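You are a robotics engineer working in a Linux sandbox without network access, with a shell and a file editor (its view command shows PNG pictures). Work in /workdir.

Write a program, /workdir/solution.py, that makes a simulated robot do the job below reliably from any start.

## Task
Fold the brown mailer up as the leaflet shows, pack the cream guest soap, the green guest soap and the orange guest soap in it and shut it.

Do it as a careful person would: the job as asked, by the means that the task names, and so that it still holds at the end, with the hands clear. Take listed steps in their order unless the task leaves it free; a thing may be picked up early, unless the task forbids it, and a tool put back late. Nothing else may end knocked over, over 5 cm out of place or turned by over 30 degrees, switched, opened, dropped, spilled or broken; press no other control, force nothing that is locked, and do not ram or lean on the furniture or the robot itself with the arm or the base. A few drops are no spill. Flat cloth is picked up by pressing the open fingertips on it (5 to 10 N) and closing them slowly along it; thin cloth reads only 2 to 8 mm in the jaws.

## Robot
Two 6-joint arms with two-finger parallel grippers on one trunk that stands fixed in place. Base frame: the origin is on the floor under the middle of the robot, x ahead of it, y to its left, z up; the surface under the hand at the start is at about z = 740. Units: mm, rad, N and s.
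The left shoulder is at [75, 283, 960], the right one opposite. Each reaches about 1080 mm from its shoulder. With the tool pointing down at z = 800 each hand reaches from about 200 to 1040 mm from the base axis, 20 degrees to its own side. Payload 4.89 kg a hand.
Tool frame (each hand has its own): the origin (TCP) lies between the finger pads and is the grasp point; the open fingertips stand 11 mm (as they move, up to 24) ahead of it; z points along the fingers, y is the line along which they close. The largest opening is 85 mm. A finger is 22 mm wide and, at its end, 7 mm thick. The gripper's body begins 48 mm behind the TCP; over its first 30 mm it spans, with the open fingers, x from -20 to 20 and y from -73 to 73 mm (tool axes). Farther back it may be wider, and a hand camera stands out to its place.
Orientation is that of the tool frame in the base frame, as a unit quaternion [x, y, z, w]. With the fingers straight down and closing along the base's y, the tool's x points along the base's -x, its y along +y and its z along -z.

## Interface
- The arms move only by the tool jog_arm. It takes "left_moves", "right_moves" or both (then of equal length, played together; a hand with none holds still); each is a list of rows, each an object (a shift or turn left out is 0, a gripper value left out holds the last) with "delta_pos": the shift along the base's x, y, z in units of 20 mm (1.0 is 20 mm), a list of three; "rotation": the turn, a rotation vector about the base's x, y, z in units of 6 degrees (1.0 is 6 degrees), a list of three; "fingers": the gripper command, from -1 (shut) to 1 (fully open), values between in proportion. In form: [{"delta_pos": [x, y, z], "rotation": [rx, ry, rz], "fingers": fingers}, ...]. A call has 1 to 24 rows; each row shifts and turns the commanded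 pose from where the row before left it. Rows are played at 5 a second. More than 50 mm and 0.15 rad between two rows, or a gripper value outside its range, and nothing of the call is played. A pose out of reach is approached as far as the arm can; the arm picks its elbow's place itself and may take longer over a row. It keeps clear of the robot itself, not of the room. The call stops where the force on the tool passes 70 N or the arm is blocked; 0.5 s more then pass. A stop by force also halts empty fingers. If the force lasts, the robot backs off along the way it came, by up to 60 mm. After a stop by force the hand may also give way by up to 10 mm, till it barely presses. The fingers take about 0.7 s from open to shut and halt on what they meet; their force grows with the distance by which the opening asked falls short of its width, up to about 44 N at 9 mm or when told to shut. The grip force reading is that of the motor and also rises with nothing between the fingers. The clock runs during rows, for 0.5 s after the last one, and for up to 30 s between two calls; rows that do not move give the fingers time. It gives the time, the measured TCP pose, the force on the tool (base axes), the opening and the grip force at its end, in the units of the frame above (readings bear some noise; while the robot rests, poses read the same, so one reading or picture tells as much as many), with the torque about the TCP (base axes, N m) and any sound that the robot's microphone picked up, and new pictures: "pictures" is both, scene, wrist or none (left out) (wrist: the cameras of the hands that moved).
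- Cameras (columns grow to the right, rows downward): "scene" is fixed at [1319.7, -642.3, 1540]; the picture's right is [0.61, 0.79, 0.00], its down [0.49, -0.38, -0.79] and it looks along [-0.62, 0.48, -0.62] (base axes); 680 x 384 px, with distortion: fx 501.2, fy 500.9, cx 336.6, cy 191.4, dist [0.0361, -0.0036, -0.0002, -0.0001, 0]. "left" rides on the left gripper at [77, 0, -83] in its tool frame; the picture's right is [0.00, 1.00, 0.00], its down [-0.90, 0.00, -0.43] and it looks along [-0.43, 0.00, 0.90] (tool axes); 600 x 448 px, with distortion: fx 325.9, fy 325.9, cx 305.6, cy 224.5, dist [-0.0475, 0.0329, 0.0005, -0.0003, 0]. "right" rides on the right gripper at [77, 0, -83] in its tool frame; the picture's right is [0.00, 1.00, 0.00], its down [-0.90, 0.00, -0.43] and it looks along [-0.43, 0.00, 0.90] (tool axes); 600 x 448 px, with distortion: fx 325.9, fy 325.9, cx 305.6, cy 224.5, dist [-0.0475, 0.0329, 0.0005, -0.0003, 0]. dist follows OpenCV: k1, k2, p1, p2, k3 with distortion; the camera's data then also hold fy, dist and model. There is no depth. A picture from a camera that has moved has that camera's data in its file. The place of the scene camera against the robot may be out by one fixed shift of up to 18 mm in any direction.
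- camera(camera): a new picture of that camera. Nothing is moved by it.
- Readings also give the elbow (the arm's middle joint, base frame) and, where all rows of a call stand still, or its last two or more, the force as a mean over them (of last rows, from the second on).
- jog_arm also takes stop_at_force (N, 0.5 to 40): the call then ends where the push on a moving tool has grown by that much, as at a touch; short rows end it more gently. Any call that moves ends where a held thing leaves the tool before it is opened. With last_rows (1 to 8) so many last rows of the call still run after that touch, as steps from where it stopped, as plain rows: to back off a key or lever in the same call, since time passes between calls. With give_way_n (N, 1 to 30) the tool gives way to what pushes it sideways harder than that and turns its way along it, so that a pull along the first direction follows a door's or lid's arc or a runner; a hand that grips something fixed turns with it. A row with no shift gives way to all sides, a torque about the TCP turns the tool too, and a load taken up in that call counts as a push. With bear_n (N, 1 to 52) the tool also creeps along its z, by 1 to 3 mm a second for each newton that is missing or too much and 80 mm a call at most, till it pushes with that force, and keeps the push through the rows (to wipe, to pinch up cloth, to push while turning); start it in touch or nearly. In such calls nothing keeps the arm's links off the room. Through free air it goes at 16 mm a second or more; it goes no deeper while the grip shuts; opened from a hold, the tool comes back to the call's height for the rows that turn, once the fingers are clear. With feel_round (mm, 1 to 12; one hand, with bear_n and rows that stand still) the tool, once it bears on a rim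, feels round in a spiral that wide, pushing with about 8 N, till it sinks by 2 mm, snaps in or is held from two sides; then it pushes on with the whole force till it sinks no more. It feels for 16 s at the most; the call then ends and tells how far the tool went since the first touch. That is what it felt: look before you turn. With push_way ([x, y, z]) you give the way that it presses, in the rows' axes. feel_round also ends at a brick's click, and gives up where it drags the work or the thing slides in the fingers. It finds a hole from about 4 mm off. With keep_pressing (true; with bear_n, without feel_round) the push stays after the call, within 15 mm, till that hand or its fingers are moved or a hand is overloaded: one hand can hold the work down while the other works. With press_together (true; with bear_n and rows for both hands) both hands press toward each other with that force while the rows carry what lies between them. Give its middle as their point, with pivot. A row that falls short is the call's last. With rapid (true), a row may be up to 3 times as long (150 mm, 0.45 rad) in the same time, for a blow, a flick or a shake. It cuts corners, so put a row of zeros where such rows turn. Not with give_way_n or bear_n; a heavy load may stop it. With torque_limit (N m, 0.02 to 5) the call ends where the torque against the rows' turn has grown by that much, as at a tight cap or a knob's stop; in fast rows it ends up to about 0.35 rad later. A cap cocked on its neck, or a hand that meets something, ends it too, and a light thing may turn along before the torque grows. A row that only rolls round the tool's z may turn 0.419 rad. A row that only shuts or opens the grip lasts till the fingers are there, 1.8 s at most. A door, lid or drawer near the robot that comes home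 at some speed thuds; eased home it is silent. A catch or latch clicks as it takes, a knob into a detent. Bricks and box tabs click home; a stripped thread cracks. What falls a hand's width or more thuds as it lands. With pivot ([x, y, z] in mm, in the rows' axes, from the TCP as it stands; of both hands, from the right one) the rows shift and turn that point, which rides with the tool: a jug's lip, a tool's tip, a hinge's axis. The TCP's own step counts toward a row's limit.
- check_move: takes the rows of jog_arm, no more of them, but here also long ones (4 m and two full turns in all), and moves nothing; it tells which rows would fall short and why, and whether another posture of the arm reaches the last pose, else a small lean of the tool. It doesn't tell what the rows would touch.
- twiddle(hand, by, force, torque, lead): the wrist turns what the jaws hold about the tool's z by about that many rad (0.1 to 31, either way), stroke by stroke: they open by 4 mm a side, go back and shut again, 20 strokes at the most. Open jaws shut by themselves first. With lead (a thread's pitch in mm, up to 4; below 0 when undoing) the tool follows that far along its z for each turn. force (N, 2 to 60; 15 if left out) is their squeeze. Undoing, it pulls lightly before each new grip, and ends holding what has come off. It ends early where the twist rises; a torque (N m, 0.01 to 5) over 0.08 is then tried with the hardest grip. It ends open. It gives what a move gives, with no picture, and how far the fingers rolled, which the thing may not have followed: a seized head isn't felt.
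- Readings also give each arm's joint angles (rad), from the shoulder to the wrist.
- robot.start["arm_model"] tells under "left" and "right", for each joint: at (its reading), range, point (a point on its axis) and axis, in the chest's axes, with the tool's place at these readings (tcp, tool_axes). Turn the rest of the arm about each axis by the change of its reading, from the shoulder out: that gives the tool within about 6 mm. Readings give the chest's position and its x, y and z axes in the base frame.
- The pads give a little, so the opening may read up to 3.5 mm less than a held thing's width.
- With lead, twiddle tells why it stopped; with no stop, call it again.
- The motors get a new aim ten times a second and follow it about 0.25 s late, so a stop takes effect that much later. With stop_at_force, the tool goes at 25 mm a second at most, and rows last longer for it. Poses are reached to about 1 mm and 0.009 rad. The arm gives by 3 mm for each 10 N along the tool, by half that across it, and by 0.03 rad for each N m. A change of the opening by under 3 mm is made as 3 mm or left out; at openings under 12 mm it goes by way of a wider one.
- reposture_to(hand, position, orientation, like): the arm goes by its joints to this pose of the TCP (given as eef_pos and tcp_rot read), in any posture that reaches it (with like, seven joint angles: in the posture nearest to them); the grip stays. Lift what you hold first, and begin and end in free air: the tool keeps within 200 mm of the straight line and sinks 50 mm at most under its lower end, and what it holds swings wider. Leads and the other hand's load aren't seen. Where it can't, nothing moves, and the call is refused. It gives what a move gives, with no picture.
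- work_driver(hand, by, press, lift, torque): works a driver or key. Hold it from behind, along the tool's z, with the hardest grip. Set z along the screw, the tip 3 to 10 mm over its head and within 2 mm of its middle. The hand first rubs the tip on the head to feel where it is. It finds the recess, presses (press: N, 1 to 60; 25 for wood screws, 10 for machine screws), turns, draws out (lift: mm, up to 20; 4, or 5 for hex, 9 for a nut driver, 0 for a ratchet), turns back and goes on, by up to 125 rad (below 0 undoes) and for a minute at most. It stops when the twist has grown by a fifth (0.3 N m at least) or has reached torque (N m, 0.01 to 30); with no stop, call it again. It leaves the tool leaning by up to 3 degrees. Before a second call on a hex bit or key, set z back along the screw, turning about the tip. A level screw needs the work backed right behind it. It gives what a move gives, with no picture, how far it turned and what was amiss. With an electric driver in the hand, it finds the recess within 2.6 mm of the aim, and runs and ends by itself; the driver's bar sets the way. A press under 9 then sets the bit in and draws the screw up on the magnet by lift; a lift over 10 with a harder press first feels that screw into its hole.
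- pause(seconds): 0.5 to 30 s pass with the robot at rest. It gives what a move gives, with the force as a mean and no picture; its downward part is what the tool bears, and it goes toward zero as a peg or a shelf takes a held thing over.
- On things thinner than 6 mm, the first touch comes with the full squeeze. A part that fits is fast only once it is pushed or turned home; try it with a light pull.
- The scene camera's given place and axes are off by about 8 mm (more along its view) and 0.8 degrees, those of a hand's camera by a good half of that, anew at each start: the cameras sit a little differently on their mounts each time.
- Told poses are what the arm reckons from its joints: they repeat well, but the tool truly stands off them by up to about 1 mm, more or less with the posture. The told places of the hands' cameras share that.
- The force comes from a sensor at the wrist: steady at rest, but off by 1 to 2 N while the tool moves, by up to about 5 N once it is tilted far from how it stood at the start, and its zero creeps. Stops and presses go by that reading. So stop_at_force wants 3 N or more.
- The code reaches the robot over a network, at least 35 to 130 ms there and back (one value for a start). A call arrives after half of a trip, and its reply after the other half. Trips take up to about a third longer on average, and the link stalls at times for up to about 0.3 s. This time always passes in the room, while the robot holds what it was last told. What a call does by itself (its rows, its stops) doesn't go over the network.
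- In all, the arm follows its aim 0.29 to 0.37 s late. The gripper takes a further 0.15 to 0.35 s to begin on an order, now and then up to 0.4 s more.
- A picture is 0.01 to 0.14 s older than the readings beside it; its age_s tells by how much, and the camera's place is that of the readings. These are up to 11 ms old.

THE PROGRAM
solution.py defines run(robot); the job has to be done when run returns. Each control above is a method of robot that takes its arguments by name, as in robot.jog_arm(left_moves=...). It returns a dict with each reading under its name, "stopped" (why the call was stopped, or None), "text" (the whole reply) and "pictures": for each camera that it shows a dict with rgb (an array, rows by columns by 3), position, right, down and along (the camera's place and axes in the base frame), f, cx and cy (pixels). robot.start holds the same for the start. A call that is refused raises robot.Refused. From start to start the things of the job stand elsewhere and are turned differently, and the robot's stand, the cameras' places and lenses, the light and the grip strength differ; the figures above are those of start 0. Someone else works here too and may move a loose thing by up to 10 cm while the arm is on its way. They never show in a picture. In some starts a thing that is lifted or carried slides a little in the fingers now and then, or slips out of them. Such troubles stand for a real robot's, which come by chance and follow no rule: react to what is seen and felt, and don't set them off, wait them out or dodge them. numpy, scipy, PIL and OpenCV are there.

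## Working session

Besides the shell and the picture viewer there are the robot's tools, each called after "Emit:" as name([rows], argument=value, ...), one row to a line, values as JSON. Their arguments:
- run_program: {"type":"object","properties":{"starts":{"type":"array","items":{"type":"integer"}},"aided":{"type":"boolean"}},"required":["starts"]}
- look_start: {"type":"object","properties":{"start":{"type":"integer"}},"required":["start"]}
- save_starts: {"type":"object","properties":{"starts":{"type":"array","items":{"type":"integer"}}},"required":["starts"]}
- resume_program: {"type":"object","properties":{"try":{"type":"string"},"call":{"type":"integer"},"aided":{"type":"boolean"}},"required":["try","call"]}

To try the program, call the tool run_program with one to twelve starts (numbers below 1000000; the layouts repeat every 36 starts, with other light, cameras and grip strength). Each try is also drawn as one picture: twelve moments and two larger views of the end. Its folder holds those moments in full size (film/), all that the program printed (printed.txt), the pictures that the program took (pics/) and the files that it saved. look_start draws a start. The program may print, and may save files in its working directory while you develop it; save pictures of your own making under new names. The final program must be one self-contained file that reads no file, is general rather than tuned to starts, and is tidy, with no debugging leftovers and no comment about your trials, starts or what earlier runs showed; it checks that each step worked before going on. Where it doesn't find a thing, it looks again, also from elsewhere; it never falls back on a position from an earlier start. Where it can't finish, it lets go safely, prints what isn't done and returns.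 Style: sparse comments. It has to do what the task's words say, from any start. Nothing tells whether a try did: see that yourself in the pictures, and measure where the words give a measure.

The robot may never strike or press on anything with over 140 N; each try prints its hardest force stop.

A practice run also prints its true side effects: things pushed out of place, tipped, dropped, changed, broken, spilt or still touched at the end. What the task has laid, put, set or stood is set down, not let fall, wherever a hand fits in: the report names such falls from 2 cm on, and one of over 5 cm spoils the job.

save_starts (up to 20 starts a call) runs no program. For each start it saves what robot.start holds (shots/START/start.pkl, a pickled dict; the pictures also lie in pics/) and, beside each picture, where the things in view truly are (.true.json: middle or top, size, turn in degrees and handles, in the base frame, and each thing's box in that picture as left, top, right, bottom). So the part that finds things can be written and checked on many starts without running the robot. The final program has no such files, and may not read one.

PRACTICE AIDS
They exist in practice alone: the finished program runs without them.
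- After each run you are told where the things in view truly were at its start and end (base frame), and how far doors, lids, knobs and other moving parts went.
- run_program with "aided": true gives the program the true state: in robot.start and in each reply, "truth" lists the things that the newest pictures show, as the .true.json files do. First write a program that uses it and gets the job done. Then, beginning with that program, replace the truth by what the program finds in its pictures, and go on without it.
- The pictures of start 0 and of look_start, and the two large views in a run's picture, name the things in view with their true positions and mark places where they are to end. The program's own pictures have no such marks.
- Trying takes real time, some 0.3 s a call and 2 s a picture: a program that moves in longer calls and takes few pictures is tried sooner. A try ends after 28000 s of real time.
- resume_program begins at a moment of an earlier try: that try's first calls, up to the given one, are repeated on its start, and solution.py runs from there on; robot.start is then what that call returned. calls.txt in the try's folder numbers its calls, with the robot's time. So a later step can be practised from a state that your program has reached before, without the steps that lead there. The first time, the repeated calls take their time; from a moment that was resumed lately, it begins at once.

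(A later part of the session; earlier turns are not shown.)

```bash
cd /workdir; cat dev/src/e_hands.py dev/src/f_paths.py dev/src/g_plan.py
```

```text
# ---------------------------------------------------------------- the hands

DOWN = Rotation.from_quat([0, 1, 0, 0])


def attitude(yaw, lean_x, lean_y):
    return Rotation.from_rotvec([-lean_y, lean_x, 0], degrees=True) * Rotation.from_euler('z', yaw, degrees=True) * DOWN


def tip_length(opening):
    return np.sqrt(57.5 ** 2 - (opening / 2 - 5.7) ** 2) - 33.2


def tool_pose(way):
    rotation = attitude(*way[3:6])
    return way[:3] - tip_length(way[6]) * rotation.apply([0, 0, 1]), rotation


def turned(way, degrees):
    c, s = cos_sin(degrees)
    x, y, z, yaw, lean_x, lean_y, opening = way
    return vec(c * x - s * y, s * x + c * y, z, yaw + degrees, c * lean_x - s * lean_y, s * lean_x + c * lean_y, opening)


def in_base(way, place):
    return shifted(turned(way, place[2]), place[0], place[1], TABLE)


def in_box(way, place):
    return turned(shifted(way, -place[0], -place[1], -TABLE), -place[2])


def shifted(way, x=0.0, y=0.0, z=0.0):
    return vec(*way) + [x, y, z, 0, 0, 0, 0]


def raised(way, z):
    return vec(*way[:2], z, *way[3:])


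def opened(way, opening):
    return vec(*way[:6], opening)


def mirrored(way, side):
    return vec(*way) * [1, side, 1, side, 1, side, 1]


def arm_joints(side, way):
    """Heading of the arm's plane, how far the arm is stretched, and balls (x, y, z, radius) along its outer part."""
    tcp, rotation = tool_pose(way)
    along = rotation.apply([0, 0, 1])
    base, wrist = vec(60, 420 * side, 960), tcp - 242 * along
    dx, dy = (wrist - base)[:2]
    heading = np.arctan2(dy, dx) + side * np.arcsin(134 / max(np.hypot(dx, dy), 140))
    ahead, aside = vec(np.cos(heading), np.sin(heading), 0), vec(-np.sin(heading), np.cos(heading), 0)
    link = np.cross(along, aside)
    knee = wrist - 100 * link / np.linalg.norm(link)
    end = knee + side * 127 * aside
    stretch = np.hypot((end - base) @ ahead, end[2] - base[2])
    lift = (np.arctan2(end[2] - base[2], (end - base) @ ahead)
            + np.arccos(min((425 ** 2 + stretch ** 2 - 392 ** 2) / (850 * stretch), 1)))
    elbow = base + 425 * (np.cos(lift) * ahead + vec(0, 0, np.sin(lift)))
    links = [(tcp - 60 * along, wrist), (wrist, knee), (knee, end + side * 20 * aside), (end, elbow)]
    return np.degrees(heading), stretch, np.vstack([np.linspace(a, b, 12) for a, b in links])


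class Blocked(Trouble):
    """A hand ran into something."""


class Hands:
    """Plays waypoints. A hand keeps its aim between moves, so an aim inside the work keeps pressing."""

    def __init__(self, robot):
        self.robot, self.reply = robot, robot.start
        self.place = vec(0, 0, 0)
        self.mounts = {side: np.zeros(6) for side in NAME}
        self.aim = {side: vec(0, 0, 0, 0, 0, 0, min(self.width(side), 85)) for side in NAME}
        self.aim = {side: self.measured(side) for side in NAME}
        self.clicks = 0

    def width(self, side):
        return self.reply[NAME[side] + '_grip_width']

    def force(self, side):
        return turned(vec(*self.reply[NAME[side] + '_force'], 0, 0, 0, 0), -self.place[2])[:3]

    def measured(self, side):
        rotation = Rotation.from_quat(self.reply[NAME[side] + '_tcp_rot'])
        along = rotation.apply([0, 0, 1])
        lean = -along[:2] / max(np.hypot(*along[:2]), 1e-9) * np.degrees(np.arccos(np.clip(-along[2], -1, 1)))
        yaw = -(attitude(0, *lean).inv() * rotation).as_rotvec(degrees=True)[2]
        aim = self.aim[side]
        tips = vec(*self.reply[NAME[side] + '_eef_pos']) + tip_length(aim[6]) * along
        return vec(*tips, aim[3] + (yaw - aim[3] + 180) % 360 - 180, *lean, aim[6])

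    def here(self, side):
        return in_box(self.aim[side], self.place)

    def move(self, side, ways, **options):
        """Moves one hand along waypoints that are written for the left side."""
        return self.go(**{NAME[side]: [mirrored(way, side) for way in ways]}, **options)

    def go(self, left=None, right=None, step=40.0, settle=0, carrying=False):
        """Gives False if a carried thing was lost on the way."""
        paths = {side: [self.aim[side]] + [in_base(way, self.place) for way in ways]
                 for side, ways in ((LEFT, left), (RIGHT, right)) if ways}
        todo = {side: [] for side in paths}
        for i in range(1, max(map(len, paths.values()))):
            legs = {side: (path[min(i, len(path)) - 1], path[min(i, len(path) - 1)]) for side, path in paths.items()}
            count = max(max(np.linalg.norm(tool_pose(b)[0] - tool_pose(a)[0]) / step,
                            (abs(b[3] - a[3]) + np.linalg.norm(b[4:6] - a[4:6])) / 8, 1) for a, b in legs.values())
            for side, (a, b) in legs.items():
                todo[side] += list(np.linspace(a, b, int(np.ceil(count - 1e-6)) + 1)[1:])
        return self.play({side: ways + ways[-1:] * settle for side, ways in todo.items()}, carrying)

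    def play(self, todo, carrying):
        while any(todo.values()):
            rows = {NAME[side] + '_moves': [self.row(a, b) for a, b in zip([self.aim[side]] + ways, ways[:24])]
                    for side, ways in todo.items()}
            self.reply = self.robot.jog_arm(**rows)
            self.clicks += sum(line.count('click') for line in self.reply['text'].splitlines() if 'heard' in line)
            stop = self.reply['stopped']
            if not stop:
                self.aim.update({side: ways[:24][-1] for side, ways in todo.items()})
                todo = {side: ways[24:] for side, ways in todo.items()}
                continue
            # A stop sets both aims back to where the hands are.
            before = dict(self.aim)
            done = int(re.search(r'row (\d+)|$', stop).group(1) or 1)
            for side, ways in todo.items():
                self.aim[side] = ways[min(done, len(ways)) - 1]
            self.aim = {side: self.measured(side) for side in NAME}
            if 'left the tool' not in stop:
                raise Blocked(stop)
            if carrying:
                return False
            rest = {side: todo[side][done:] or todo[side][-1:] if side in todo else [before[side]] for side in NAME}
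            self.go(*([in_box(way, self.place) for way in rest[side]] for side in (LEFT, RIGHT)))
            break
        return True

    @staticmethod
    def row(a, b):
        (start, was), (end, now) = tool_pose(a), tool_pose(b)
        return dict(delta_pos=((end - start) / 20).tolist(),
                    rotation=((now * was.inv()).as_rotvec(degrees=True) / 6).tolist(),
                    fingers=float(np.clip((b[6] - 43.1) / 42.3, -1, 1)))

    def wait(self, seconds):
        self.reply = self.robot.pause(seconds=seconds)

    def view(self, side):
        return View(self.robot.camera(camera=NAME[side])['pictures'][NAME[side]], self.mounts[side])

    def travel(self, side, way, height=240.0):
        """Up, across and down to a waypoint."""
        here = self.here(side)
        height = max(height, here[2], way[2])
        self.go(**{NAME[side]: [raised(here, height), raised(way, height), way]})

    def park(self, side):
        x = min(self.place[0], 600) - self.place[0]
        self.travel(side, vec(x, 300 * side, 280 - 40 * side, -60 * side, 0, 0, 60))

    def hold(self, side, way, force, push=(0, 0)):
        """Pins the mailer to the table from just above the waypoint, ready for a push along the table."""
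        self.go(**{NAME[side]: [shifted(way, z=14)]})
        rest = self.force(side)
        self.go(**{NAME[side]: [shifted(way, z=-5)]}, step=10, settle=1)
        missing = vec(-push[0], -push[1], force) - (self.force(side) - rest)
        self.go(**{NAME[side]: [shifted(self.here(side), *-missing / [3.5, 3.5, 2.2])]}, settle=1)
        if (self.force(side) - rest)[2] < force / 2:
            raise Blocked('nothing to hold the mailer by')


# ---------------------------------------------------------------- paths

ON_LID = vec(-150, 60, 0, -45, 0, 30, 0)
BEHIND_FRONT = vec(-22, 67, 0, -90, -10, 25, 0)
BEFORE_BACK = vec(0, 75, 0, -90, 25, 20, 0)
ON_SIDE = vec(0, 178, 0, -90, 0, 20, 76)
ON_FLOOR = vec(5, 35, 0, -90, 7, 6, 0)
ON_WALL = vec(8, 102, 55, -90, 0, 20, 46)
UPRIGHT_ON_WALL = vec(14, 95, 57, -90, 0, 0, 46)

# Creases spring back by two fifths, so whatever has to stand square is folded to about 150 degrees.
EARS = {
    'back ear': [(-88, 136, 16, -110, 0, 32, 0), (-60, 138, 16, -110, 0, 32, 0), (-40, 135, 16, -120, 5, 30, 0),
                 (-24, 122, 15, -135, 12, 25, 0), (-19, 102, 14, -145, 15, 20, 0), (-19, 82, 12, -150, 18, 12, 0),
                 (-23, 68, 11, -150, 20, 8, 0), (-27, 62, 11, -150, 20, 5, 0)],
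    'front ear': [(88, 134, 18, -150, 0, 0, 0), (60, 136, 16, -150, 0, 0, 0), (40, 135, 14, -150, 0, 5, 0),
                  (22, 124, 12, -150, 0, 10, 0), (16, 106, 12, -150, 0, 10, 0), (15, 86, 10, -150, 5, 5, 0),
                  (16, 70, 9, -150, 5, 0, 0), (19, 65, 9, -150, 5, 0, 0)],
}
WING = [(-80, 111, 92, -130, 0, 32, 0), (-57, 120, 92, -135, 0, 32, 0), (-40, 116, 92, -145, 8, 30, 0),
        (-28, 105, 92, -150, 15, 25, 0), (-22, 89, 92, -150, 20, 20, 0), (-25, 75, 92, -150, 24, 16, 0),
        (-33, 63, 92, -150, 26, 14, 0)]


def fingertip(distance, z, direction, aside, yaw, lean=0.0):
    """Shut fingers whose inner tip edge lies at a distance from the origin, leaning outward."""
    c, s = cos_sin(lean)
    way = turned(vec(distance + 11 * c, aside, z - 11 * s, 0, lean, 0, 0), direction)
    way[3] = yaw
    return way


def on_long_wall(angle, direction, y, lean=0.0):
    c, s = cos_sin(angle)
    return fingertip(56.5 + 44 * c + 1.5 * s, 1.5 + 44 * s - 1.5 * c, direction, y * cos_sin(direction)[0], 0, lean)


def pinching_flap(back, flap, y, radius=162.0):
    """The grip on the flap while back wall and lid stand in line at an angle."""
    c, s = cos_sin(back)
    flap_c, flap_s = cos_sin(back + flap)
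    return vec(-56.5 - radius * c - 18.5 * flap_c, y, 1.5 + radius * s + 18.5 * flap_s, 90, back + flap - 90, 0, 0)


def jaws(inner, outer, z):
    """Fingers on either side of a side wall."""
    return vec(0, (inner + outer) / 2, z, -180, 0, 0, outer - inner)


def tucking(lid, flap, along, lean):
    """The fingertip's end on the flap's edge, or its corner on the flap's face along mm from the crease."""
    c, s = cos_sin(90 - lid)
    flap_c, flap_s = cos_sin(90 - lid - flap)
    x, z = -55.6 + 109 * c + along * flap_c - 1.5 * flap_s, 54.5 + 109 * s + along * flap_s + 1.5 * flap_c
    ahead = 1.5 if along > 46 else 11
    lean_c, lean_s = cos_sin(lean)
    return vec(x + ahead * lean_c, 0, z - ahead * lean_s, 0, lean, 0, 0)


# ---------------------------------------------------------------- where to work

FLAT_SHAPE = [(-58, 58, 211), (-220, 108, 147)]
WALLED_SHAPE = [(-58, 58, 211), (-70, 70, 147)]


class Room:
    """The table's near edge, the leaflet on the right and the low things around the blank."""

    def __init__(self, edge, things, place):
        self.edge, self.things = edge, things
        right = things[(things[:, 1] < place[1] - 100) & (things[:, 0] < place[0] + 60)]
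        self.leaflet = right[(right @ [0.4, 1]).argmax()] if len(right) > 100 else None

    def lane(self, x, y, shape, margin=25):
        """The range of y near y in which the mailer fits at x; a single value where it is tight."""
        low, high = -np.inf, np.inf
        for rear, front, half in shape:
            beside = self.things[(self.things[:, 0] > x + rear - margin) & (self.things[:, 0] < x + front + margin), 1]
            low = max(low, beside[beside < y].max(initial=-np.inf) + half + margin)
            high = min(high, beside[beside > y].min(initial=np.inf) - half - margin)
        return (low, high) if low < high else ((low + high) / 2,) * 2

    def route(self, start, x, y, shape):
        """Places from start to x through the gap between the things, then as far toward y as there is room."""
        places, now = [], start[1]
        for step in np.linspace(start[0], x, int(abs(x - start[0]) / 12) + 2):
            now = np.clip(min(now + 4, max(y, now)), *self.lane(step, now, shape))
            places.append(vec(step, now, 0))
        goal = np.clip(y, *self.lane(x, now, shape))
        return places + [vec(x, step, 0) for step in np.linspace(now, goal, int(abs(goal - now) / 20) + 2)[1:]]

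    def leaflet_gap(self, ways, place):
        """How near the right arm comes to the leaflet, a tent 265 mm high and 190 mm deep."""
        if self.leaflet is None:
            return np.inf
        balls = np.vstack([arm_joints(RIGHT, in_base(mirrored(way, RIGHT), place))[2] for way in ways])
        tent = np.vstack([np.linspace((foot, 0), (-124, 265), 40) for foot in (0, -190)]) + [self.leaflet[0], TABLE]
        around = cKDTree(tent).query(balls[:, [0, 2]])[0]
        return np.hypot(around, np.maximum(balls[:, 1] - self.leaflet[1], 0)).min() - 44

    def flat_place(self, start):
        """Within easy reach of both arms, with as much room at the sides as there is."""
        def merit(x):
            y = self.route(start, x, start[1] + 30, FLAT_SHAPE)[-1][1]
            low, high = self.lane(x, y, FLAT_SHAPE, 10)
            return min(high - low, 40) + min(y - start[1], 30) - 0.05 * abs(x - 620)
        nearest = min(max(self.edge + 140, 520), start[0])
        return max(np.arange(nearest, max(min(start[0], 680), nearest) + 1, 10), key=merit), start[1] + 30

    def edge_places(self, start):
        """At the near edge the right wrist stays behind the leaflet; the left wrist must not reach its stop."""
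        x = self.edge + 62
        ways = [jaws(230, 230, 0), *EARS['back ear'], *EARS['front ear']]
        right = max(np.arange(start[1] + 80, start[1] + 320, 10),
                    key=lambda y: min(self.leaflet_gap(ways, (x, y, 0)), 35) - 0.01 * y)
        left = right
        while arm_joints(LEFT, in_base(jaws(172, 172, 20), (x, left, 0)))[0] > -8:
            left -= 5
        return (x, right), (x, left)
```

```bash
cd /workdir; cat dev/src/h_job.py
```

```text
# ---------------------------------------------------------------- the job

ABOVE = vec(63, 0, 240, 0, 8, 0, 85)
BEHIND = vec(-73, 0, 306, 0, 0, 0, 85)


class Job:
    def __init__(self, robot):
        self.hands = Hands(robot)
        self.angles = {}
        self.room = None

    @property
    def place(self):
        return self.hands.place

    # ---- looking

    def view_from(self, side, way):
        self.hands.travel(side, way)
        return self.hands.view(side)

    def refit(self, views, loose=(), calibrate=False, least=25):
        """Updates the mailer's place from the views; searches around it if it is not where it was."""
        place, angles, points = fit_mailer(views, self.place, self.angles, loose, calibrate)
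        if len(points) < least:
            start = search_mailer(views[0], self.place[:2], 144, self.place[2] + np.arange(-48, 49, 8), self.angles)[1]
            place, angles, points = fit_mailer(views, start, self.angles, loose, calibrate)
        if len(points) < least:
            return False
        self.hands.place, self.angles = place, angles
        return True

    def look(self, side, loose=(), ways=(ABOVE, BEHIND)):
        views = [self.view_from(side, way) for way in ways]
        if not self.refit(views, loose):
            raise Trouble('the mailer is not to be seen')

    def calibrate(self, side, loose=()):
        """Views from three sides tell how the hand's camera truly sits."""
        views = [self.view_from(side, way) for way in ((-170, 0, 290, 0, 0, 0, 85), (-95, 40, 290, -90, 0, 0, 85),
                                                       (-95, -40, 290, 90, 0, 0, 85))]
        if not self.refit(views, loose, calibrate=True, least=250):
            raise Trouble('the mailer is not to be seen')

    def find_mailer(self):
        hands = self.hands
        pictures = hands.robot.start['pictures']
        views = [View(pictures['right'], hands.mounts[RIGHT]), View(pictures['scene'], np.zeros(6))]
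        hands.go(left=[raised(hands.here(LEFT), 400)], right=[raised(hands.here(RIGHT), 400)])
        for spot in (None, None, (520, -150), (520, 100), (650, -350)):
            view = views.pop(0) if views else self.view_from(RIGHT, vec(*spot, 400, 0, 0, 0, 85))
            score, place = search_mailer(view, (780, -120), 300, np.arange(-40, 41, 10), {})
            if score > 1.0:
                hands.place = fit_mailer([view], place, {})[0]
                return
        raise Trouble('the mailer is not to be seen')

    def survey(self):
        hands = self.hands
        self.find_mailer()
        for back in (330, 400):
            hands.go(left=[(-back, 380, 400, 0, 0, 0, 0)], right=[(-back, 20, 400, 0, 0, 0, 0)], settle=1)
            views = [hands.view(side) for side in (RIGHT, LEFT)]
            self.calibrate(RIGHT)
            edge, things = survey_table(views, self.place)
            if edge is not None:
                self.room = Room(edge, things, self.place)
                return
        raise Trouble('the edge of the table is not to be seen')

    # ---- moving the mailer

    def pinch(self, side, ways):
        """Shuts the fingers on the last waypoint; tells whether they hold card."""
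        self.hands.go(**{NAME[side]: ways}, settle=4)
        return 1.2 < self.hands.width(side) < 6

    def drag(self, grip, places):
        hands = self.hands
        hands.go(right=[in_box(in_base(grip, place), self.place) for place in places], settle=1)
        hands.place = places[-1]
        hands.go(right=[opened(grip, 44)], settle=3)
        hands.go(right=[raised(opened(grip, 44), 120)])

    def bring_to(self, x, y):
        """Slides the mailer by its front wall."""
        grip = vec(57, 28, 34, 90, 0, 0, 0)
        for _ in range(3):
            places = self.room.route(self.place, x, y, WALLED_SHAPE)
            if np.linalg.norm(places[-1][:2] - self.place[:2]) < 12 and abs(self.place[2]) < 3:
                return
            self.hands.travel(RIGHT, opened(grip, 44))
            if self.pinch(RIGHT, [opened(grip, 20), grip]):
                self.drag(grip, places)
            else:
                self.hands.go(right=[opened(grip, 44)], settle=2)
            self.look(RIGHT)
        raise Trouble('the mailer could not be moved to a free place')

    # ---- folding

    def lift_panel(self, side, finger, crease, length, beyond=()):
        """Lifts a short panel by friction on its edge, then gets under it and follows it up.

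        finger(distance, z) gives the waypoint at a distance from the middle of the box.
        """
        def arc(angle):
            c, s = cos_sin(angle)
            if angle > 90:
                return finger(crease + (length - 8) * c + 1.5 * s, 1.5 + (length - 8) * s)
            return finger(crease + (length - 1.5) * c + 1.5 * s, np.clip((length + 1.5) * s - 8, 1, length - 8))

        def go(ways, **options):
            self.hands.go(**{NAME[side]: ways}, **options)

        edge = crease + length
        go([finger(edge + 10, 8)])
        go([finger(edge + 10, -2), finger(edge - 5.5, -2)], step=6, settle=1)
        go([finger(*(length - 5 - 0.03 * a) * vec(*cos_sin(a)) + [crease, 0]) for a in (5, 10, 15, 20, 25, 30, 34)],
           step=15)
        go([finger(edge + 10, 30), finger(edge + 10, -1), finger(edge - 4, -1)], step=10, settle=1)
        go([arc(angle) for angle in (12, 20, 30, 45, 60, 75, 90, *beyond)], step=12)
        if beyond:
            self.hands.wait(4)
        go([arc(angle) for angle in (90, 70, 45)] + [finger(edge + 2, 30), finger(edge + 6, 80)])

    def hold(self, side, way, force, push=(0, 0), height=240.0):
        way = mirrored(way, side)
        self.hands.travel(side, shifted(way, 10 * np.sign(way[4]), z=100), height)
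        self.hands.hold(side, way, force, push)

    def let_go(self, side):
        here = self.hands.here(side)
        self.hands.go(**{NAME[side]: [shifted(here, z=40), shifted(here, *np.radians(here[4:6]) * 90, 120)]})
        self.hands.park(side)

    def pinch_flap(self, y):
        grip = pinching_flap(0, 90, y)
        self.hands.travel(RIGHT, shifted(opened(grip, 60), -12), 80)
        return self.pinch(RIGHT, [shifted(opened(grip, 40), -6), opened(grip, 20), grip])

    def bring_blank(self):
        """Turns up the flap as a handle and draws the blank to where both arms reach it well."""
        hands = self.hands

        def finger(distance, z):
            return fingertip(distance, z, 180, -40, 0)

        hands.go(right=[(-275, 40, 290, 0, 0, 0, 0), finger(275, 170)])
        hands.travel(LEFT, shifted(ON_LID, y=60, z=120), 120)
        self.refit([hands.view(RIGHT)])
        self.hold(LEFT, ON_LID, 45, (-9, 0), 120)
        self.refit([hands.view(RIGHT)])
        hands.travel(RIGHT, finger(275, 70), 70)
        self.lift_panel(RIGHT, finger, 218.5, 46.5)
        held = self.pinch_flap(35)
        self.let_go(LEFT)
        if held:
            places = self.room.route(self.place, *self.room.flat_place(self.place), FLAT_SHAPE)
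            self.drag(pinching_flap(0, 90, 35), places)
            self.angles['flap'] = 54
        hands.park(RIGHT)
        if held:
            self.calibrate(LEFT, ['flap'])
        return held

    def raise_back_wall(self):
        """Pulling the flap along an arc keeps the lid straight, so that the wall's crease is the one to give."""
        hands = self.hands
        self.hold(LEFT, BEFORE_BACK, 45, (4, 0))
        held = self.pinch_flap(15)
        if held:
            arc = [(0, 70), (10, 55), (20, 40), (30, 35), (45, 30), (60, 25), (75, 20), (90, 15), (100, 15), (114, 10)]
            hands.go(right=[pinching_flap(back, flap, 15, 164) for back, flap in arc], step=25)
            hands.wait(6)
            hands.go(right=[pinching_flap(back, 15, 15) for back in (100, 85, 70, 64)])
            self.angles.update(back=56, flap=25)
        hands.go(right=[opened(hands.here(RIGHT), 44)], settle=3)
        hands.go(right=[raised(hands.here(RIGHT), 240)])
        self.let_go(LEFT)
        self.look(RIGHT, ['back', 'lid', 'flap'])
        return held and self.angles['back'] > 40

    def overfold(self, direction, y, lean, first):
        def way(angle):
            return on_long_wall(angle, direction, y, lean * np.clip((135 - angle) / 35, 0, 1))

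        self.hands.go(right=[way(angle) for angle in (first, 105, 120, 130, 140, 155)], step=10)
        self.hands.wait(8)
        self.hands.go(right=[way(angle) for angle in (140, 130, 120, 105, first)], step=15)

    def raise_front_wall(self):
        hands = self.hands

        def finger(distance, z):
            return fingertip(distance, z, 0, 24, 0)

        hands.go(right=[(60, -40, 240, 0, 0, 0, 0), shifted(finger(118, 130), y=-64)])
        self.hold(LEFT, BEHIND_FRONT, 45, (9, 0))
        hands.go(right=[finger(118, 70)])
        self.lift_panel(RIGHT, finger, 56.5, 51.5)
        hands.go(right=[finger(110, 30)])
        self.overfold(0, 24, 0, 75)
        hands.go(right=[finger(85, 70), shifted(finger(85, 130), y=-64)])
        self.let_go(LEFT)
        self.angles['front'] = 88
        self.look(RIGHT, ['back', 'lid', 'flap', 'front'])
        return self.angles['front'] > 76

    def square_back_wall(self):
        hands = self.hands
        hands.travel(RIGHT, vec(-220, 55, 20, 0, -10, 0, 0), 260)
        self.hold(LEFT, ON_SIDE, 45)
        hands.go(right=[(-100, 55, 20, 0, -10, 0, 0)], step=20)
        self.overfold(180, 55, 10, 92)
        hands.go(right=[(-130, 55, 40, 0, -10, 0, 0), (-150, 20, 270, 0, 0, 0, 0)])
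        self.let_go(LEFT)
        self.angles['back'] = 88
        self.look(RIGHT, ['back', 'lid', 'flap', 'front'])
        return self.angles['back'] > 78

    def fold_ears(self, side):
        hands = self.hands
        self.hold(-side, ON_FLOOR, 45)
        for name, ways in EARS.items():
            hands.travel(side, mirrored(ways[0], side), 80)
            hands.move(side, ways[1:], step=15)
            hands.wait(7)
            hands.move(side, [*ways[-2:-5:-1], shifted(ways[-4], y=14), shifted(ways[-4], 10, 50, 70)], step=20)
            self.angles[f'{NAME[side]} {name}'] = 88
        hands.park(side)
        self.let_go(-side)
        self.look(side, ['back', 'lid', 'flap', 'front'])
        return True

    def raise_side(self, side):
        """The inner wall is turned up as a handle, and the outer wall is drawn up by it."""
        hands = self.hands

        def finger(distance, z):
            return mirrored(fingertip(distance, z, 90, 0, -90), side)

        hands.travel(side, finger(218, 70))
        self.lift_panel(side, finger, 158, 50, [110])
        hands.move(side, [jaws(140, 205, 80), jaws(140, 205, 22)])
        held = self.pinch(side, [mirrored(jaws(*way), side) for way in ((143, 180, 24), (148, 168, 26), (158, 158, 28))])
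        if not held:
            hands.move(side, [jaws(140, 205, 28), jaws(140, 205, 120)])
            return False
        arc = [vec(98, 28) + 60 * vec(*cos_sin(angle)) for angle in (15, 30, 45, 60, 75, 92)]
        hands.move(side, [jaws(y, y, z) for y, z in arc], step=12)
        hands.wait(6)
        hands.move(side, [jaws(80, 130, 82)], settle=3)
        hands.move(side, [jaws(95, 145, 125)])
        return True

    def roll_side(self, side):
        """Creases the wall top, rolls the inner wall over the ears and squeezes it home."""
        def move(*ways, **options):
            self.hands.move(side, [jaws(*way) for way in ways], **options)

        move((185, 185, 125), (185, 185, 68))
        move((125, 125, 68), (104, 104, 67), step=15)
        move((96, 96, 64), (92, 92, 58), (92, 92, 46), step=4, settle=1)
        self.hands.wait(6)
        move((92, 92, 60))
        move((84, 104, 60), (78, 120, 60), (75, 135, 60), settle=2)
        move((75, 135, 44), step=6)
        move((60, 102, 40), step=6, settle=2)
        move((65, 100, 29), step=4, settle=2)
        move((76, 100, 20), (76, 100, 13), step=4, settle=2)
        move((94.5, 94.5, 13), step=4, settle=4)
        move((94.5, 94.5, 19), step=3, settle=2)
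        home = 7 < self.hands.width(side) < 11.5
        move((75, 114, 14), settle=3)
        move((75, 114, 110), (130, 170, 130))
        return home

    def press_wall(self, side, way=ON_WALL):
        self.hands.travel(side, mirrored(shifted(way, 10, 20, 60), side), 120)
        self.hands.move(side, [shifted(way, z=12)])
        self.hands.move(side, [shifted(way, z=-16)], step=8, settle=1)

    def fold_side(self, side):
        hands = self.hands
        self.hold(-side, ON_FLOOR, 35)
        home = (self.raise_side(side) or self.raise_side(side)) and self.roll_side(side)
        self.let_go(-side)
        clicks = hands.clicks
        if home:
            self.press_wall(side)
            self.let_go(side)
            self.angles.update({f'{NAME[side]} {name}': angle for name, angle in
                                (('outer wall', 89.5), ('wall top', 81), ('inner wall', 98))}, front=89, back=89)
        self.look(side, ['back', 'lid', 'flap', 'front'])
        return home and hands.clicks > clicks

    # ---- shutting

    def fold_wing(self, side):
        hands = self.hands
        self.press_wall(-side, UPRIGHT_ON_WALL if side == LEFT else ON_WALL)
        hands.travel(side, mirrored(shifted(WING[0], y=50, z=20), side))
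        hands.move(side, WING, step=15)
        hands.wait(7)
        hands.move(side, [*WING[-2:-5:-1], shifted(WING[-4], y=30), shifted(WING[-4], 10, 50, 60)], step=20)
        hands.park(side)
        self.let_go(-side)
        name = NAME[side] + ' wing'
        self.angles[name] = 88
        self.look(RIGHT, ['lid', 'flap', name])
        return self.angles[name] > 78

    def shut_lid(self):
        """Folds the flap well under, carries it down behind the front wall and presses the lid home."""
        hands = self.hands
        lid, flap = self.angles['lid'] + self.angles['back'] - 90, self.angles['flap']
        self.press_wall(LEFT)
        first = tucking(lid, flap - 12, 46.5, 0)
        hands.travel(RIGHT, shifted(first, z=15))
        hands.go(right=[first] + [tucking(lid + a, max(f, flap + 5), 46.5, 0)
                                  for a, f in ((0, flap + 10), (0, 50), (2, 65), (6, 80))], step=10)
        hands.go(right=[tucking(*way) for way in ((18, 88, 37, 5), (32, 94, 37, 10), (45, 100, 37, 15))], step=12)
        hands.go(right=[tucking(*way) for way in ((56, 106, 37, 20), (64, 108, 37, 20))], step=8)
        hands.go(right=[tucking(71, 106, 37, 20)], step=5)
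        hands.go(right=[shifted(hands.here(RIGHT), 25), (75, 0, 125, 0, 0, 0, 0), (35, 0, 120, 0, 0, 0, 0)])
        hands.go(right=[(35, 0, 66, 0, 0, 0, 0)], step=12)
        hands.go(right=[(35, 0, 50, 0, 0, 0, 0)], step=4, settle=2)
        hands.wait(8)
        hands.go(right=[(35, 0, 150, 0, 0, 0, 0)])
        self.let_go(LEFT)
        self.angles.update(lid=90, flap=89)
        self.look(RIGHT, ['lid'])
        return self.angles['lid'] > 84
```

Emit:
run_program(starts=[33], aided=true)

```text
start 33: the program crashed; ended at 43 s after 24 calls; force stops 1, the hardest at 70 N; side effects: parcel lid is still touched; parcel flap is still touched; picture: runs/040_start33/film.png
truly, at the start (base frame, mm): brown mailer middle [892.0, -267.0, 741.0], turned 89.0 degrees; cream guest soap middle [958.0, 118.0, 755.0], turned 77.0 degrees; brown mailer inside top [888.0, -267.0, 743.0], turned 89.0 degrees; green guest soap middle [886.0, 137.0, 755.0], turned 72.0 degrees; orange guest soap middle [815.0, 156.0, 755.0], turned 76.0 degrees; brown mailer tuck flap middle [650.0, -264.0, 741.0], turned to -0.0 degrees (shut 90.0, open 0.0); brown mailer lid middle [728.0, -265.0, 741.0], turned to -0.0 degrees (shut 90.0, open 0.0); brown mailer left lid wing middle [725.0, -372.0, 741.0], turned to 0.0 degrees (shut 90.0, open 0.0); guest soap tray middle [886.0, 137.0, 746.0], turned 75.0 degrees; brown mailer right lid wing middle [728.0, -159.0, 741.0], turned to 0.0 degrees (shut 90.0, open 0.0); brown mailer back wall middle [809.0, -266.0, 741.0], turned to -0.0 degrees (shut 90.0, open 0.0); brown mailer left back ear middle [809.0, -386.0, 741.0], turned to 0.0 degrees (shut 90.0, open 0.0); brown mailer right back ear middle [812.0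, -147.0, 741.0], turned to 0.0 degrees (shut 90.0, open 0.0)
truly, at the end (base frame, mm): brown mailer middle [896.0, -266.0, 742.0], turned 90.0 degrees; cream guest soap middle [958.0, 118.0, 755.0], turned 77.0 degrees; brown mailer inside top [892.0, -266.0, 743.0], turned 90.0 degrees; green guest soap middle [886.0, 137.0, 755.0], turned 72.0 degrees; orange guest soap middle [815.0, 156.0, 755.0], turned 76.0 degrees; brown mailer right lid wing middle [731.0, -160.0, 742.0], turned to 0.9 degrees (shut 90.0, open 0.0); brown mailer tuck flap middle [654.0, -266.0, 744.0], turned to 5.7 degrees (shut 90.0, open 0.0); brown mailer lid middle [732.0, -266.0, 741.0], turned to 0.0 degrees (shut 90.0, open 0.0); brown mailer right back ear middle [815.0, -146.0, 742.0], turned to 0.3 degrees (shut 90.0, open 0.0); brown mailer back wall middle [813.0, -266.0, 742.0], turned to -0.0 degrees (shut 90.0, open 0.0); brown mailer right outer wall middle [896.0, -141.0, 742.0], turned to 0.0 degrees (shut 90.0, open 0.0); brown mailer right wall top middle [897.0, -111.0, 742.0], turned to -0.0 degrees (shut 90.0, open 0.0); brown mailer left lid wing middle [730.0, -372.0, 742.0], turned to 0.0 degrees (shut 90.0, open 0.0); brown mailer right inner wall middle [897.0, -82.0, 742.0], turned to -0.0 degrees (shut 90.0, open 0.0); brown mailer left back ear middle [814.0, -386.0, 742.0], turned to -0.0 degrees (shut 90.0, open 0.0); brown mailer right front ear middle [978.0, -147.0, 742.0], turned to 0.0 degrees (shut 90.0, open 0.0)
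truly, parts that move: brown mailer tuck flap turns from 90 (shut) to 0 (open) degrees: -0 at the start, -0 to 26.2 on the way, 5.7 at the end; brown mailer lid turns from 90 (shut) to 0 (open) degrees: -0 at the start, -0 to 0.1 on the way, 0 at the end; brown mailer left lid wing turns from 90 (shut) to 0 (open) degrees: 0 at the start, 0 to 0 on the way, 0 at the end; brown mailer right lid wing turns from 90 (shut) to 0 (open) degrees: 0 at the start, 0 to 0.9 on the way, 0.9 at the end; brown mailer back wall turns from 90 (shut) to 0 (open) degrees: -0 at the start, -0.1 to -0 on the way, -0 at the end; brown mailer left back ear turns from 90 (shut) to 0 (open) degrees: 0 at the start, 0 to 0 on the way, -0 at the end; brown mailer right back ear turns from 90 (shut) to 0 (open) degrees: 0 at the start, 0 to 0.3 on the way, 0.3 at the end; brown mailer right outer wall turns from 90 (shut) to 0 (open) degrees: -0 at the start, -0 to -0 on the way, 0 at the end
  #11 True moved [-3.3 -5.5 -0.6] err [0.3 0.9 0.4] |  [-1.9 -1.2  8.   0.  -0.4  0.3]
survey() -> None #11 t=17
-428.0 [-167. -217.] 4493 (np.float64(624.0), np.float64(-237.0)) {'pl': ((np.float64(526.0), np.float64(-177.0)), (np.float64(526.0), np.float64(-177.0)))}
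  #14 True moved [0. 0. 0.] err [-0.7  1.3  0.4] |  
  #19 True moved [0. 0. 0.] err [-0.4  1.1  0.3] |  
   STOP 24 stopped in row 10 (right hand): the force on the tool passed its limit at 70 N (the readings are from after the stop); the commanded pose is now the m
Traceback (most recent call last):
  File "solution.py", line 7, in run
    if not j.do(s): return
           ~~~~^^^
  File "<string>", line 44, in do
  File "/workdir/dev/src/h_job.py", line 156, in bring_blank
    self.lift_panel(RIGHT, finger, 218.5, 46.5)
    ~~~~~~~~~~~~~~~^^^^^^^^^^^^^^^^^^^^^^^^^^^^
  File "/workdir/dev/src/h_job.py", line 122, in lift_panel
    go([finger(edge + 10, 30), finger(edge + 10, -1), finger(edge - 4, -1)], step=10, settle=1)
    ~~^^^^^^^^^^^^^^^^^^^^^^^^^^^^^^^^^^^^^^^^^^^^^^^^^^^^^^^^^^^^^^^^^^^^^^^^^^^^^^^^^^^^^^^^^
  File "/workdir/dev/src/h_job.py", line 115, in go
    self.hands.go(**{NAME[side]: ways}, **options)
    ~~~~~~~~~~~~~^^^^^^^^^^^^^^^^^^^^^^^^^^^^^^^^^
  File "/workdir/dev/src/e_hands.py", line 116, in go
    return self.play({side: ways + ways[-1:] * settle for side, ways in todo.items()}, carrying)
           ~~~~~~~~~^^^^^^^^^^^^^^^^^^^^^^^^^^^^^^^^^^^^^^^^^^^^^^^^^^^^^^^^^^^^^^^^^^^^^^^^^^^^
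  File "/workdir/dev/src/e_hands.py", line 136, in play
    raise Blocked(stop)
<run_path>.Blocked: stopped in row 10 (right hand): the force on the tool passed its limit at 70 N (the readings are from after the stop); the commanded pose is now the measured one
```

```bash
cd /workdir; cat dev/work.py | head -150; cat runs/040_start33/calls.txt
```

```text
from rig import *
def mirror(ws, side): return [V(w[0],side*w[1],w[2],side*w[3],w[4],side*w[5],w[6]) for w in ws]
def hand(side): return 'left' if side>0 else 'right'
def do(b,tag,side,ws,**kw): return b.go(tag,**{hand(side):mirror(ws,side)},**kw)
def up(w,z): w=V(*w); w[2]=z; return w
def opened(w,o): w=V(*w); w[6]=o; return w
def locate(b):
    for t in b.last.get('truth',[]):
        if t['name']=='brown mailer':
            b.origin=V(*t['centre'][:2],740); b.yaw=t['yaw']-90
def hold(b,h,w,push=(0,0),force=38,via=()):
    b.go('',**{h:[*via,up(w,14)]})
    zero=b.force(h)
    b.go('',**{h:[up(w,-5)]},step=10,settle=1)
    err=V(-push[0],-push[1],force)-(b.force(h)-zero)
    w=b.here(h); w[:3]-=err/V(3.5,3.5,2.2)
    b.go('press',**{h:[w]},settle=1)
def polar(hinge,r,a):
    c,s=cs(a); return hinge+r*c, r*s
def edge(d,z,lean,az,yaw,off=0):
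    """the x face's tip corner at distance d along azimuth az, leaning outward"""
    c,s=cs(lean); ca,sa=cs(az); d+=11*c
    return V(d*ca-off*sa,d*sa+off*ca,z-11*s,yaw,lean*ca,lean*sa,0)
def short_panel(b,h,X,hinge,length,more=(),dwell=0):
    e=hinge+length
    b.go('',**{h:[X(e+10,70),X(e+10,8)]})
    b.go('in',**{h:[X(e+10,-2),X(e-5.5,-2)]},step=6,settle=1)
    b.go('lift',**{h:[X(*polar(hinge,length-5-a*.03,a)) for a in (5,10,15,20,25,30,34)]},step=15)
    b.go('in',**{h:[X(e+10,30),X(e+10,-1),X(e-4,-1)]},step=10,settle=1)
    def A(a):
        c,s=cs(a); r=length-1.5 if a<=90 else length-8
        return X(hinge+r*c+1.5*s,max(min((length+1.5)*s-8,length-8),1) if a<=90 else 1.5+r*s)
    b.go('l2',**{h:[A(a) for a in (12,20,30,45,60,75,90,*more)]},step=12,pictures='wrist')
    if dwell: wait(b,dwell)
    b.go('',**{h:[A(a) for a in (90,70,45)]+[X(e+2,30)]})
def flap(b):
    X=lambda d,z:edge(d,z,0,180,0,-10)
    b.go('',left=[(-150,45,150,-45,0,30,0)],right=[(-285,10,150,0,0,0,0)])
    hold(b,'left',(-150,45,0,-45,0,30,0),(-9,0),45)
    short_panel(b,'right',X,218.5,46.5)
    b.go('',right=[X(267,80)])
def by_flap(a,f,r=164,y=-20):
    d,z=polar(56.5,r,a); c,s=cs(a+f)
    return V(-d-18.5*c,y,1.5+z+18.5*s,-90,a+f-90,0,0)
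def drag(b,x,y):
    g=by_flap(0,90,162)
    b.go('',right=[up(g,80)+V(-12,0,0,0,0,0,60),g+V(-12,0,0,0,0,0,60)])
    b.go('pinch',right=[g+V(-6,0,0,0,0,0,40),g+V(0,0,0,0,0,0,20),g],settle=4,pictures='wrist')
    b.go('',left=[up(b.here('left'),150)])
    y0=b.origin[1]
    b.origin=V(x,y0+20,740); b.go('drag',right=[g],step=25)
    b.origin=V(x,y,740); b.yaw=0; b.go('drag',right=[g],step=25,pictures='both')
def back_wall(b):
    H=(0,65,0,-90,25,20,0)
    hold(b,'left',H,(4,0),45,via=[up(H,150)])
    b.go('arc',right=[by_flap(*w) for w in [(0,70),(10,55),(20,40),(30,35),(45,30),(60,25),(75,20),(90,15),(100,15),(114,10)]],step=25,pictures='wrist')
    wait(b,6,'held')
    b.go('',right=[by_flap(a,f,162) for a,f in [(100,15),(85,15),(70,15),(64,15)]])
    w=opened(b.here('right'),40)
    b.go('',right=[w],settle=3)
    b.go('off',right=[up(w,220)],pictures='both')
    locate(b)
def on_wall(a,sx,y,lean=0,r=44):
    c,s=cs(a); return edge(56.5+r*c+1.5*s,1.5+r*s-1.5*c,lean,90-90*sx,0,y*sx)
def wait(b,t,tag=''):
    b.last=b.robot.pause(seconds=t); save(b)
    if tag: b.go(tag,right=[b.here('right')],pictures='wrist')
def overfold(b,h,sx,y,lean0,first,top=155):
    W=lambda a:on_wall(a,sx,y,max(0,lean0*min(1,(135-a)/35)))
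    b.go('over',**{h:[W(a) for a in (first,105,120,130,140,top)]},step=10,pictures='wrist')
    wait(b,8,'held')
    b.go('',**{h:[W(a) for a in (140,130,120,105,first)]},step=15)
def front_wall(b):
    X=lambda d,z:edge(d,z,0,0,0,-25)
    H=(-22,20,0,-90,-10,25,0)
    b.go('',left=[up(b.here('left'),25),up(H,25)],right=[up(b.here('right'),230)+V(60,-60,0,0,0,0,0),X(135,200)+V(0,-60,0,0,0,0,0)])
    hold(b,'left',H,(9,0),45)
    short_panel(b,'right',X,56.5,51.5)
    b.go('',right=[edge(110,30,0,0,0,-25)])
    overfold(b,'right',1,-25,0,75)
    b.go('off',right=[edge(80,150,0,0,0,-25)],pictures='both')
    locate(b)
def back_over(b):
    H=(0,178,0,-90,0,20,76)
    b.go('',left=[up(b.here('left'),90),opened(up(H,90),0),up(H,60)],right=[(80,-60,230,0,0,0,0),(-100,-20,260,0,-10,0,0),(-220,55,260,0,-10,0,0),(-220,55,20,0,-10,0,0)])
    hold(b,'left',H,(0,0),45)
    b.go('in',right=[(-100,55,20,0,-10,0,0)],step=20,pictures='wrist')
    overfold(b,'right',-1,55,10,92)
    b.go('off',right=[(-130,55,40,0,-10,0,0),(-150,0,270,0,0,0,0)],pictures='both')
    locate(b)
FRONT_EAR=[(92,134,14,0,10),(60,136,14,0,10),(40,135,14,0,10),(22,124,12,0,10),(16,106,12,0,10),(15,86,10,5,5),(16,70,9,5,0),(19,65,9,5,0)]
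BACK_EAR=[(-92,138,16,0,34),(-60,138,16,0,34),(-40,135,16,5,30),(-24,122,15,12,25),(-19,102,14,15,20),(-19,82,12,18,12),(-23,68,11,20,8),(-27,62,11,20,5)]
def ears(b,side):
    for P in (BACK_EAR,FRONT_EAR):
        ws=[V(x,y,z,-150,lx,ly,0) for x,y,z,lx,ly in P]
        do(b,'',side,[ws[0]+V(0,60,80,0,0,0,0),ws[0]+V(0,40,10,0,0,0,0),ws[0]])
        do(b,'ear',side,ws[1:],step=15,pictures='wrist')
        wait(b,7)
        do(b,'ear',side,[ws[-2],ws[-3],ws[-4]+V(0,6,0,0,0,0,0),ws[-4]+V(0,40,0,0,0,0,0),ws[-4]+V(0,80,80,0,0,0,0)],step=20,pictures='wrist')
def hold_chain(b,side):
    H=mirror([V(0,178,0,-90,0,20,76)],side)[0]
    hold(b,hand(side),H,(0,0),45,via=[up(H,100)])
def let_go(b,h,z=100):
    w=up(b.here(h),z)
    for i in range(3):
        if not b.go('',**{h:[w]}): break
def hold_inside(b,side):
    H=mirror([V(0,35,0,-90,10,18,0)],side)[0]
    hold(b,hand(side),H,(0,0),35,via=[opened(up(b.here(hand(side)),110),0),up(H,110)])
def jaws(inner,outer,z,lean=0):
    return V((inner+outer)/2*0,(inner+outer)/2,z,-180,0,lean,outer-inner)
def lift_side(b,side):
    h=hand(side); X=lambda d,z:mirror([edge(d,z,0,90,-90)],side)[0]
    short_panel(b,h,X,158,50,(110,),4)
    b.go('',**{h:[X(215,80)]})
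    do(b,'',side,[jaws(140,205,80),jaws(140,205,22)],pictures='wrist')
    do(b,'pinch',side,[jaws(143,180,24),jaws(148,168,26),jaws(158,158,28)],settle=4,pictures='wrist')
    def P(a):
        c,s=cs(a); y=98+60*c; return jaws(y,y,28+60*s)
    do(b,'raise',side,[P(a) for a in (15,30,45)],step=12,pictures='wrist')
    do(b,'raise',side,[P(a) for a in (60,75,92)],step=12,pictures='wrist')
    wait(b,6)
    do(b,'open',side,[jaws(80,130,82)],settle=3)
    do(b,'off',side,[jaws(95,145,125)],pictures='wrist')
def roll_side(b,side):
    shut=lambda y,z:jaws(y,y,z)
    do(b,'',side,[shut(185,125),shut(185,68)])
    do(b,'top',side,[shut(125,68),shut(104,67)],step=15,pictures='wrist')
    do(b,'top',side,[shut(96,64),shut(92,58)],step=4,pictures='wrist')
    do(b,'top',side,[shut(92,46)],step=4,settle=1,pictures='wrist')
    wait(b,6)
    do(b,'up',side,[shut(92,60)])
    do(b,'open',side,[jaws(84,104,60),jaws(78,120,60),jaws(75,135,60)],settle=2,pictures='wrist')
    do(b,'roll',side,[jaws(75,135,44)],step=6,pictures='wrist')
    do(b,'roll',side,[jaws(60,102,40)],step=6,settle=2,pictures='wrist')
    do(b,'roll',side,[jaws(65,100,29)],step=4,settle=2,pictures='wrist')
    do(b,'roll',side,[jaws(76,100,20),jaws(76,100,13)],step=4,settle=2,pictures='wrist')
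    do(b,'click',side,[shut(94.5,13)],step=4,settle=4,pictures='wrist'); print(b.last['text'][-330:])
    do(b,'click',side,[shut(94.5,19)],step=3,settle=2,pictures='wrist')
    do(b,'open',side,[jaws(75,114,14)],settle=3)
    do(b,'off',side,[jaws(75,114,110)],pictures='both')
def wing_path():
    out=[]
    for a,r,off,lx,ly in [(-10,34,18,0,32),(20,34,12,0,32),(50,34,11,8,30),(80,34,12,15,25),(110,33,12,20,20),(135,32,13,24,16),(155,31,10,25,14)]:
        c,s=cs(a); out.append(V(-65.5+r*s-off*c,87+r*c+off*s,115,-150,lx,ly,0))
    return out
def grab_flap(b,side):
    G=lambda x,z,w:V(x,0,z,-90,0,0,w)
    do(b,'',side,[opened(up(mirror([b.here(hand(side))],side)[0],235),70),G(-60,235,70),G(-60,183,70)])
    do(b,'pinch',side,[G(-63,183,30),G(-67,183,0)],settle=4)
1 1.4 s jog_arm
2 4.2 s jog_arm
3 4.3 s camera
4 4.5 s camera
5 7.0 s jog_arm
6 7.1 s camera
7 10.7 s jog_arm
8 10.8 s camera
9 16.4 s jog_arm
10 17.3 s jog_arm
11 17.4 s camera
12 21.8 s jog_arm
13 26.1 s jog_arm
14 26.2 s camera
15 27.9 s jog_arm
16 29.2 s jog_arm
17 30.6 s jog_arm
18 31.7 s jog_arm
19 31.8 s camera
20 34.5 s jog_arm
21 35.7 s jog_arm
22 37.6 s jog_arm
23 39.8 s jog_arm
24 42.5 s jog_arm
```

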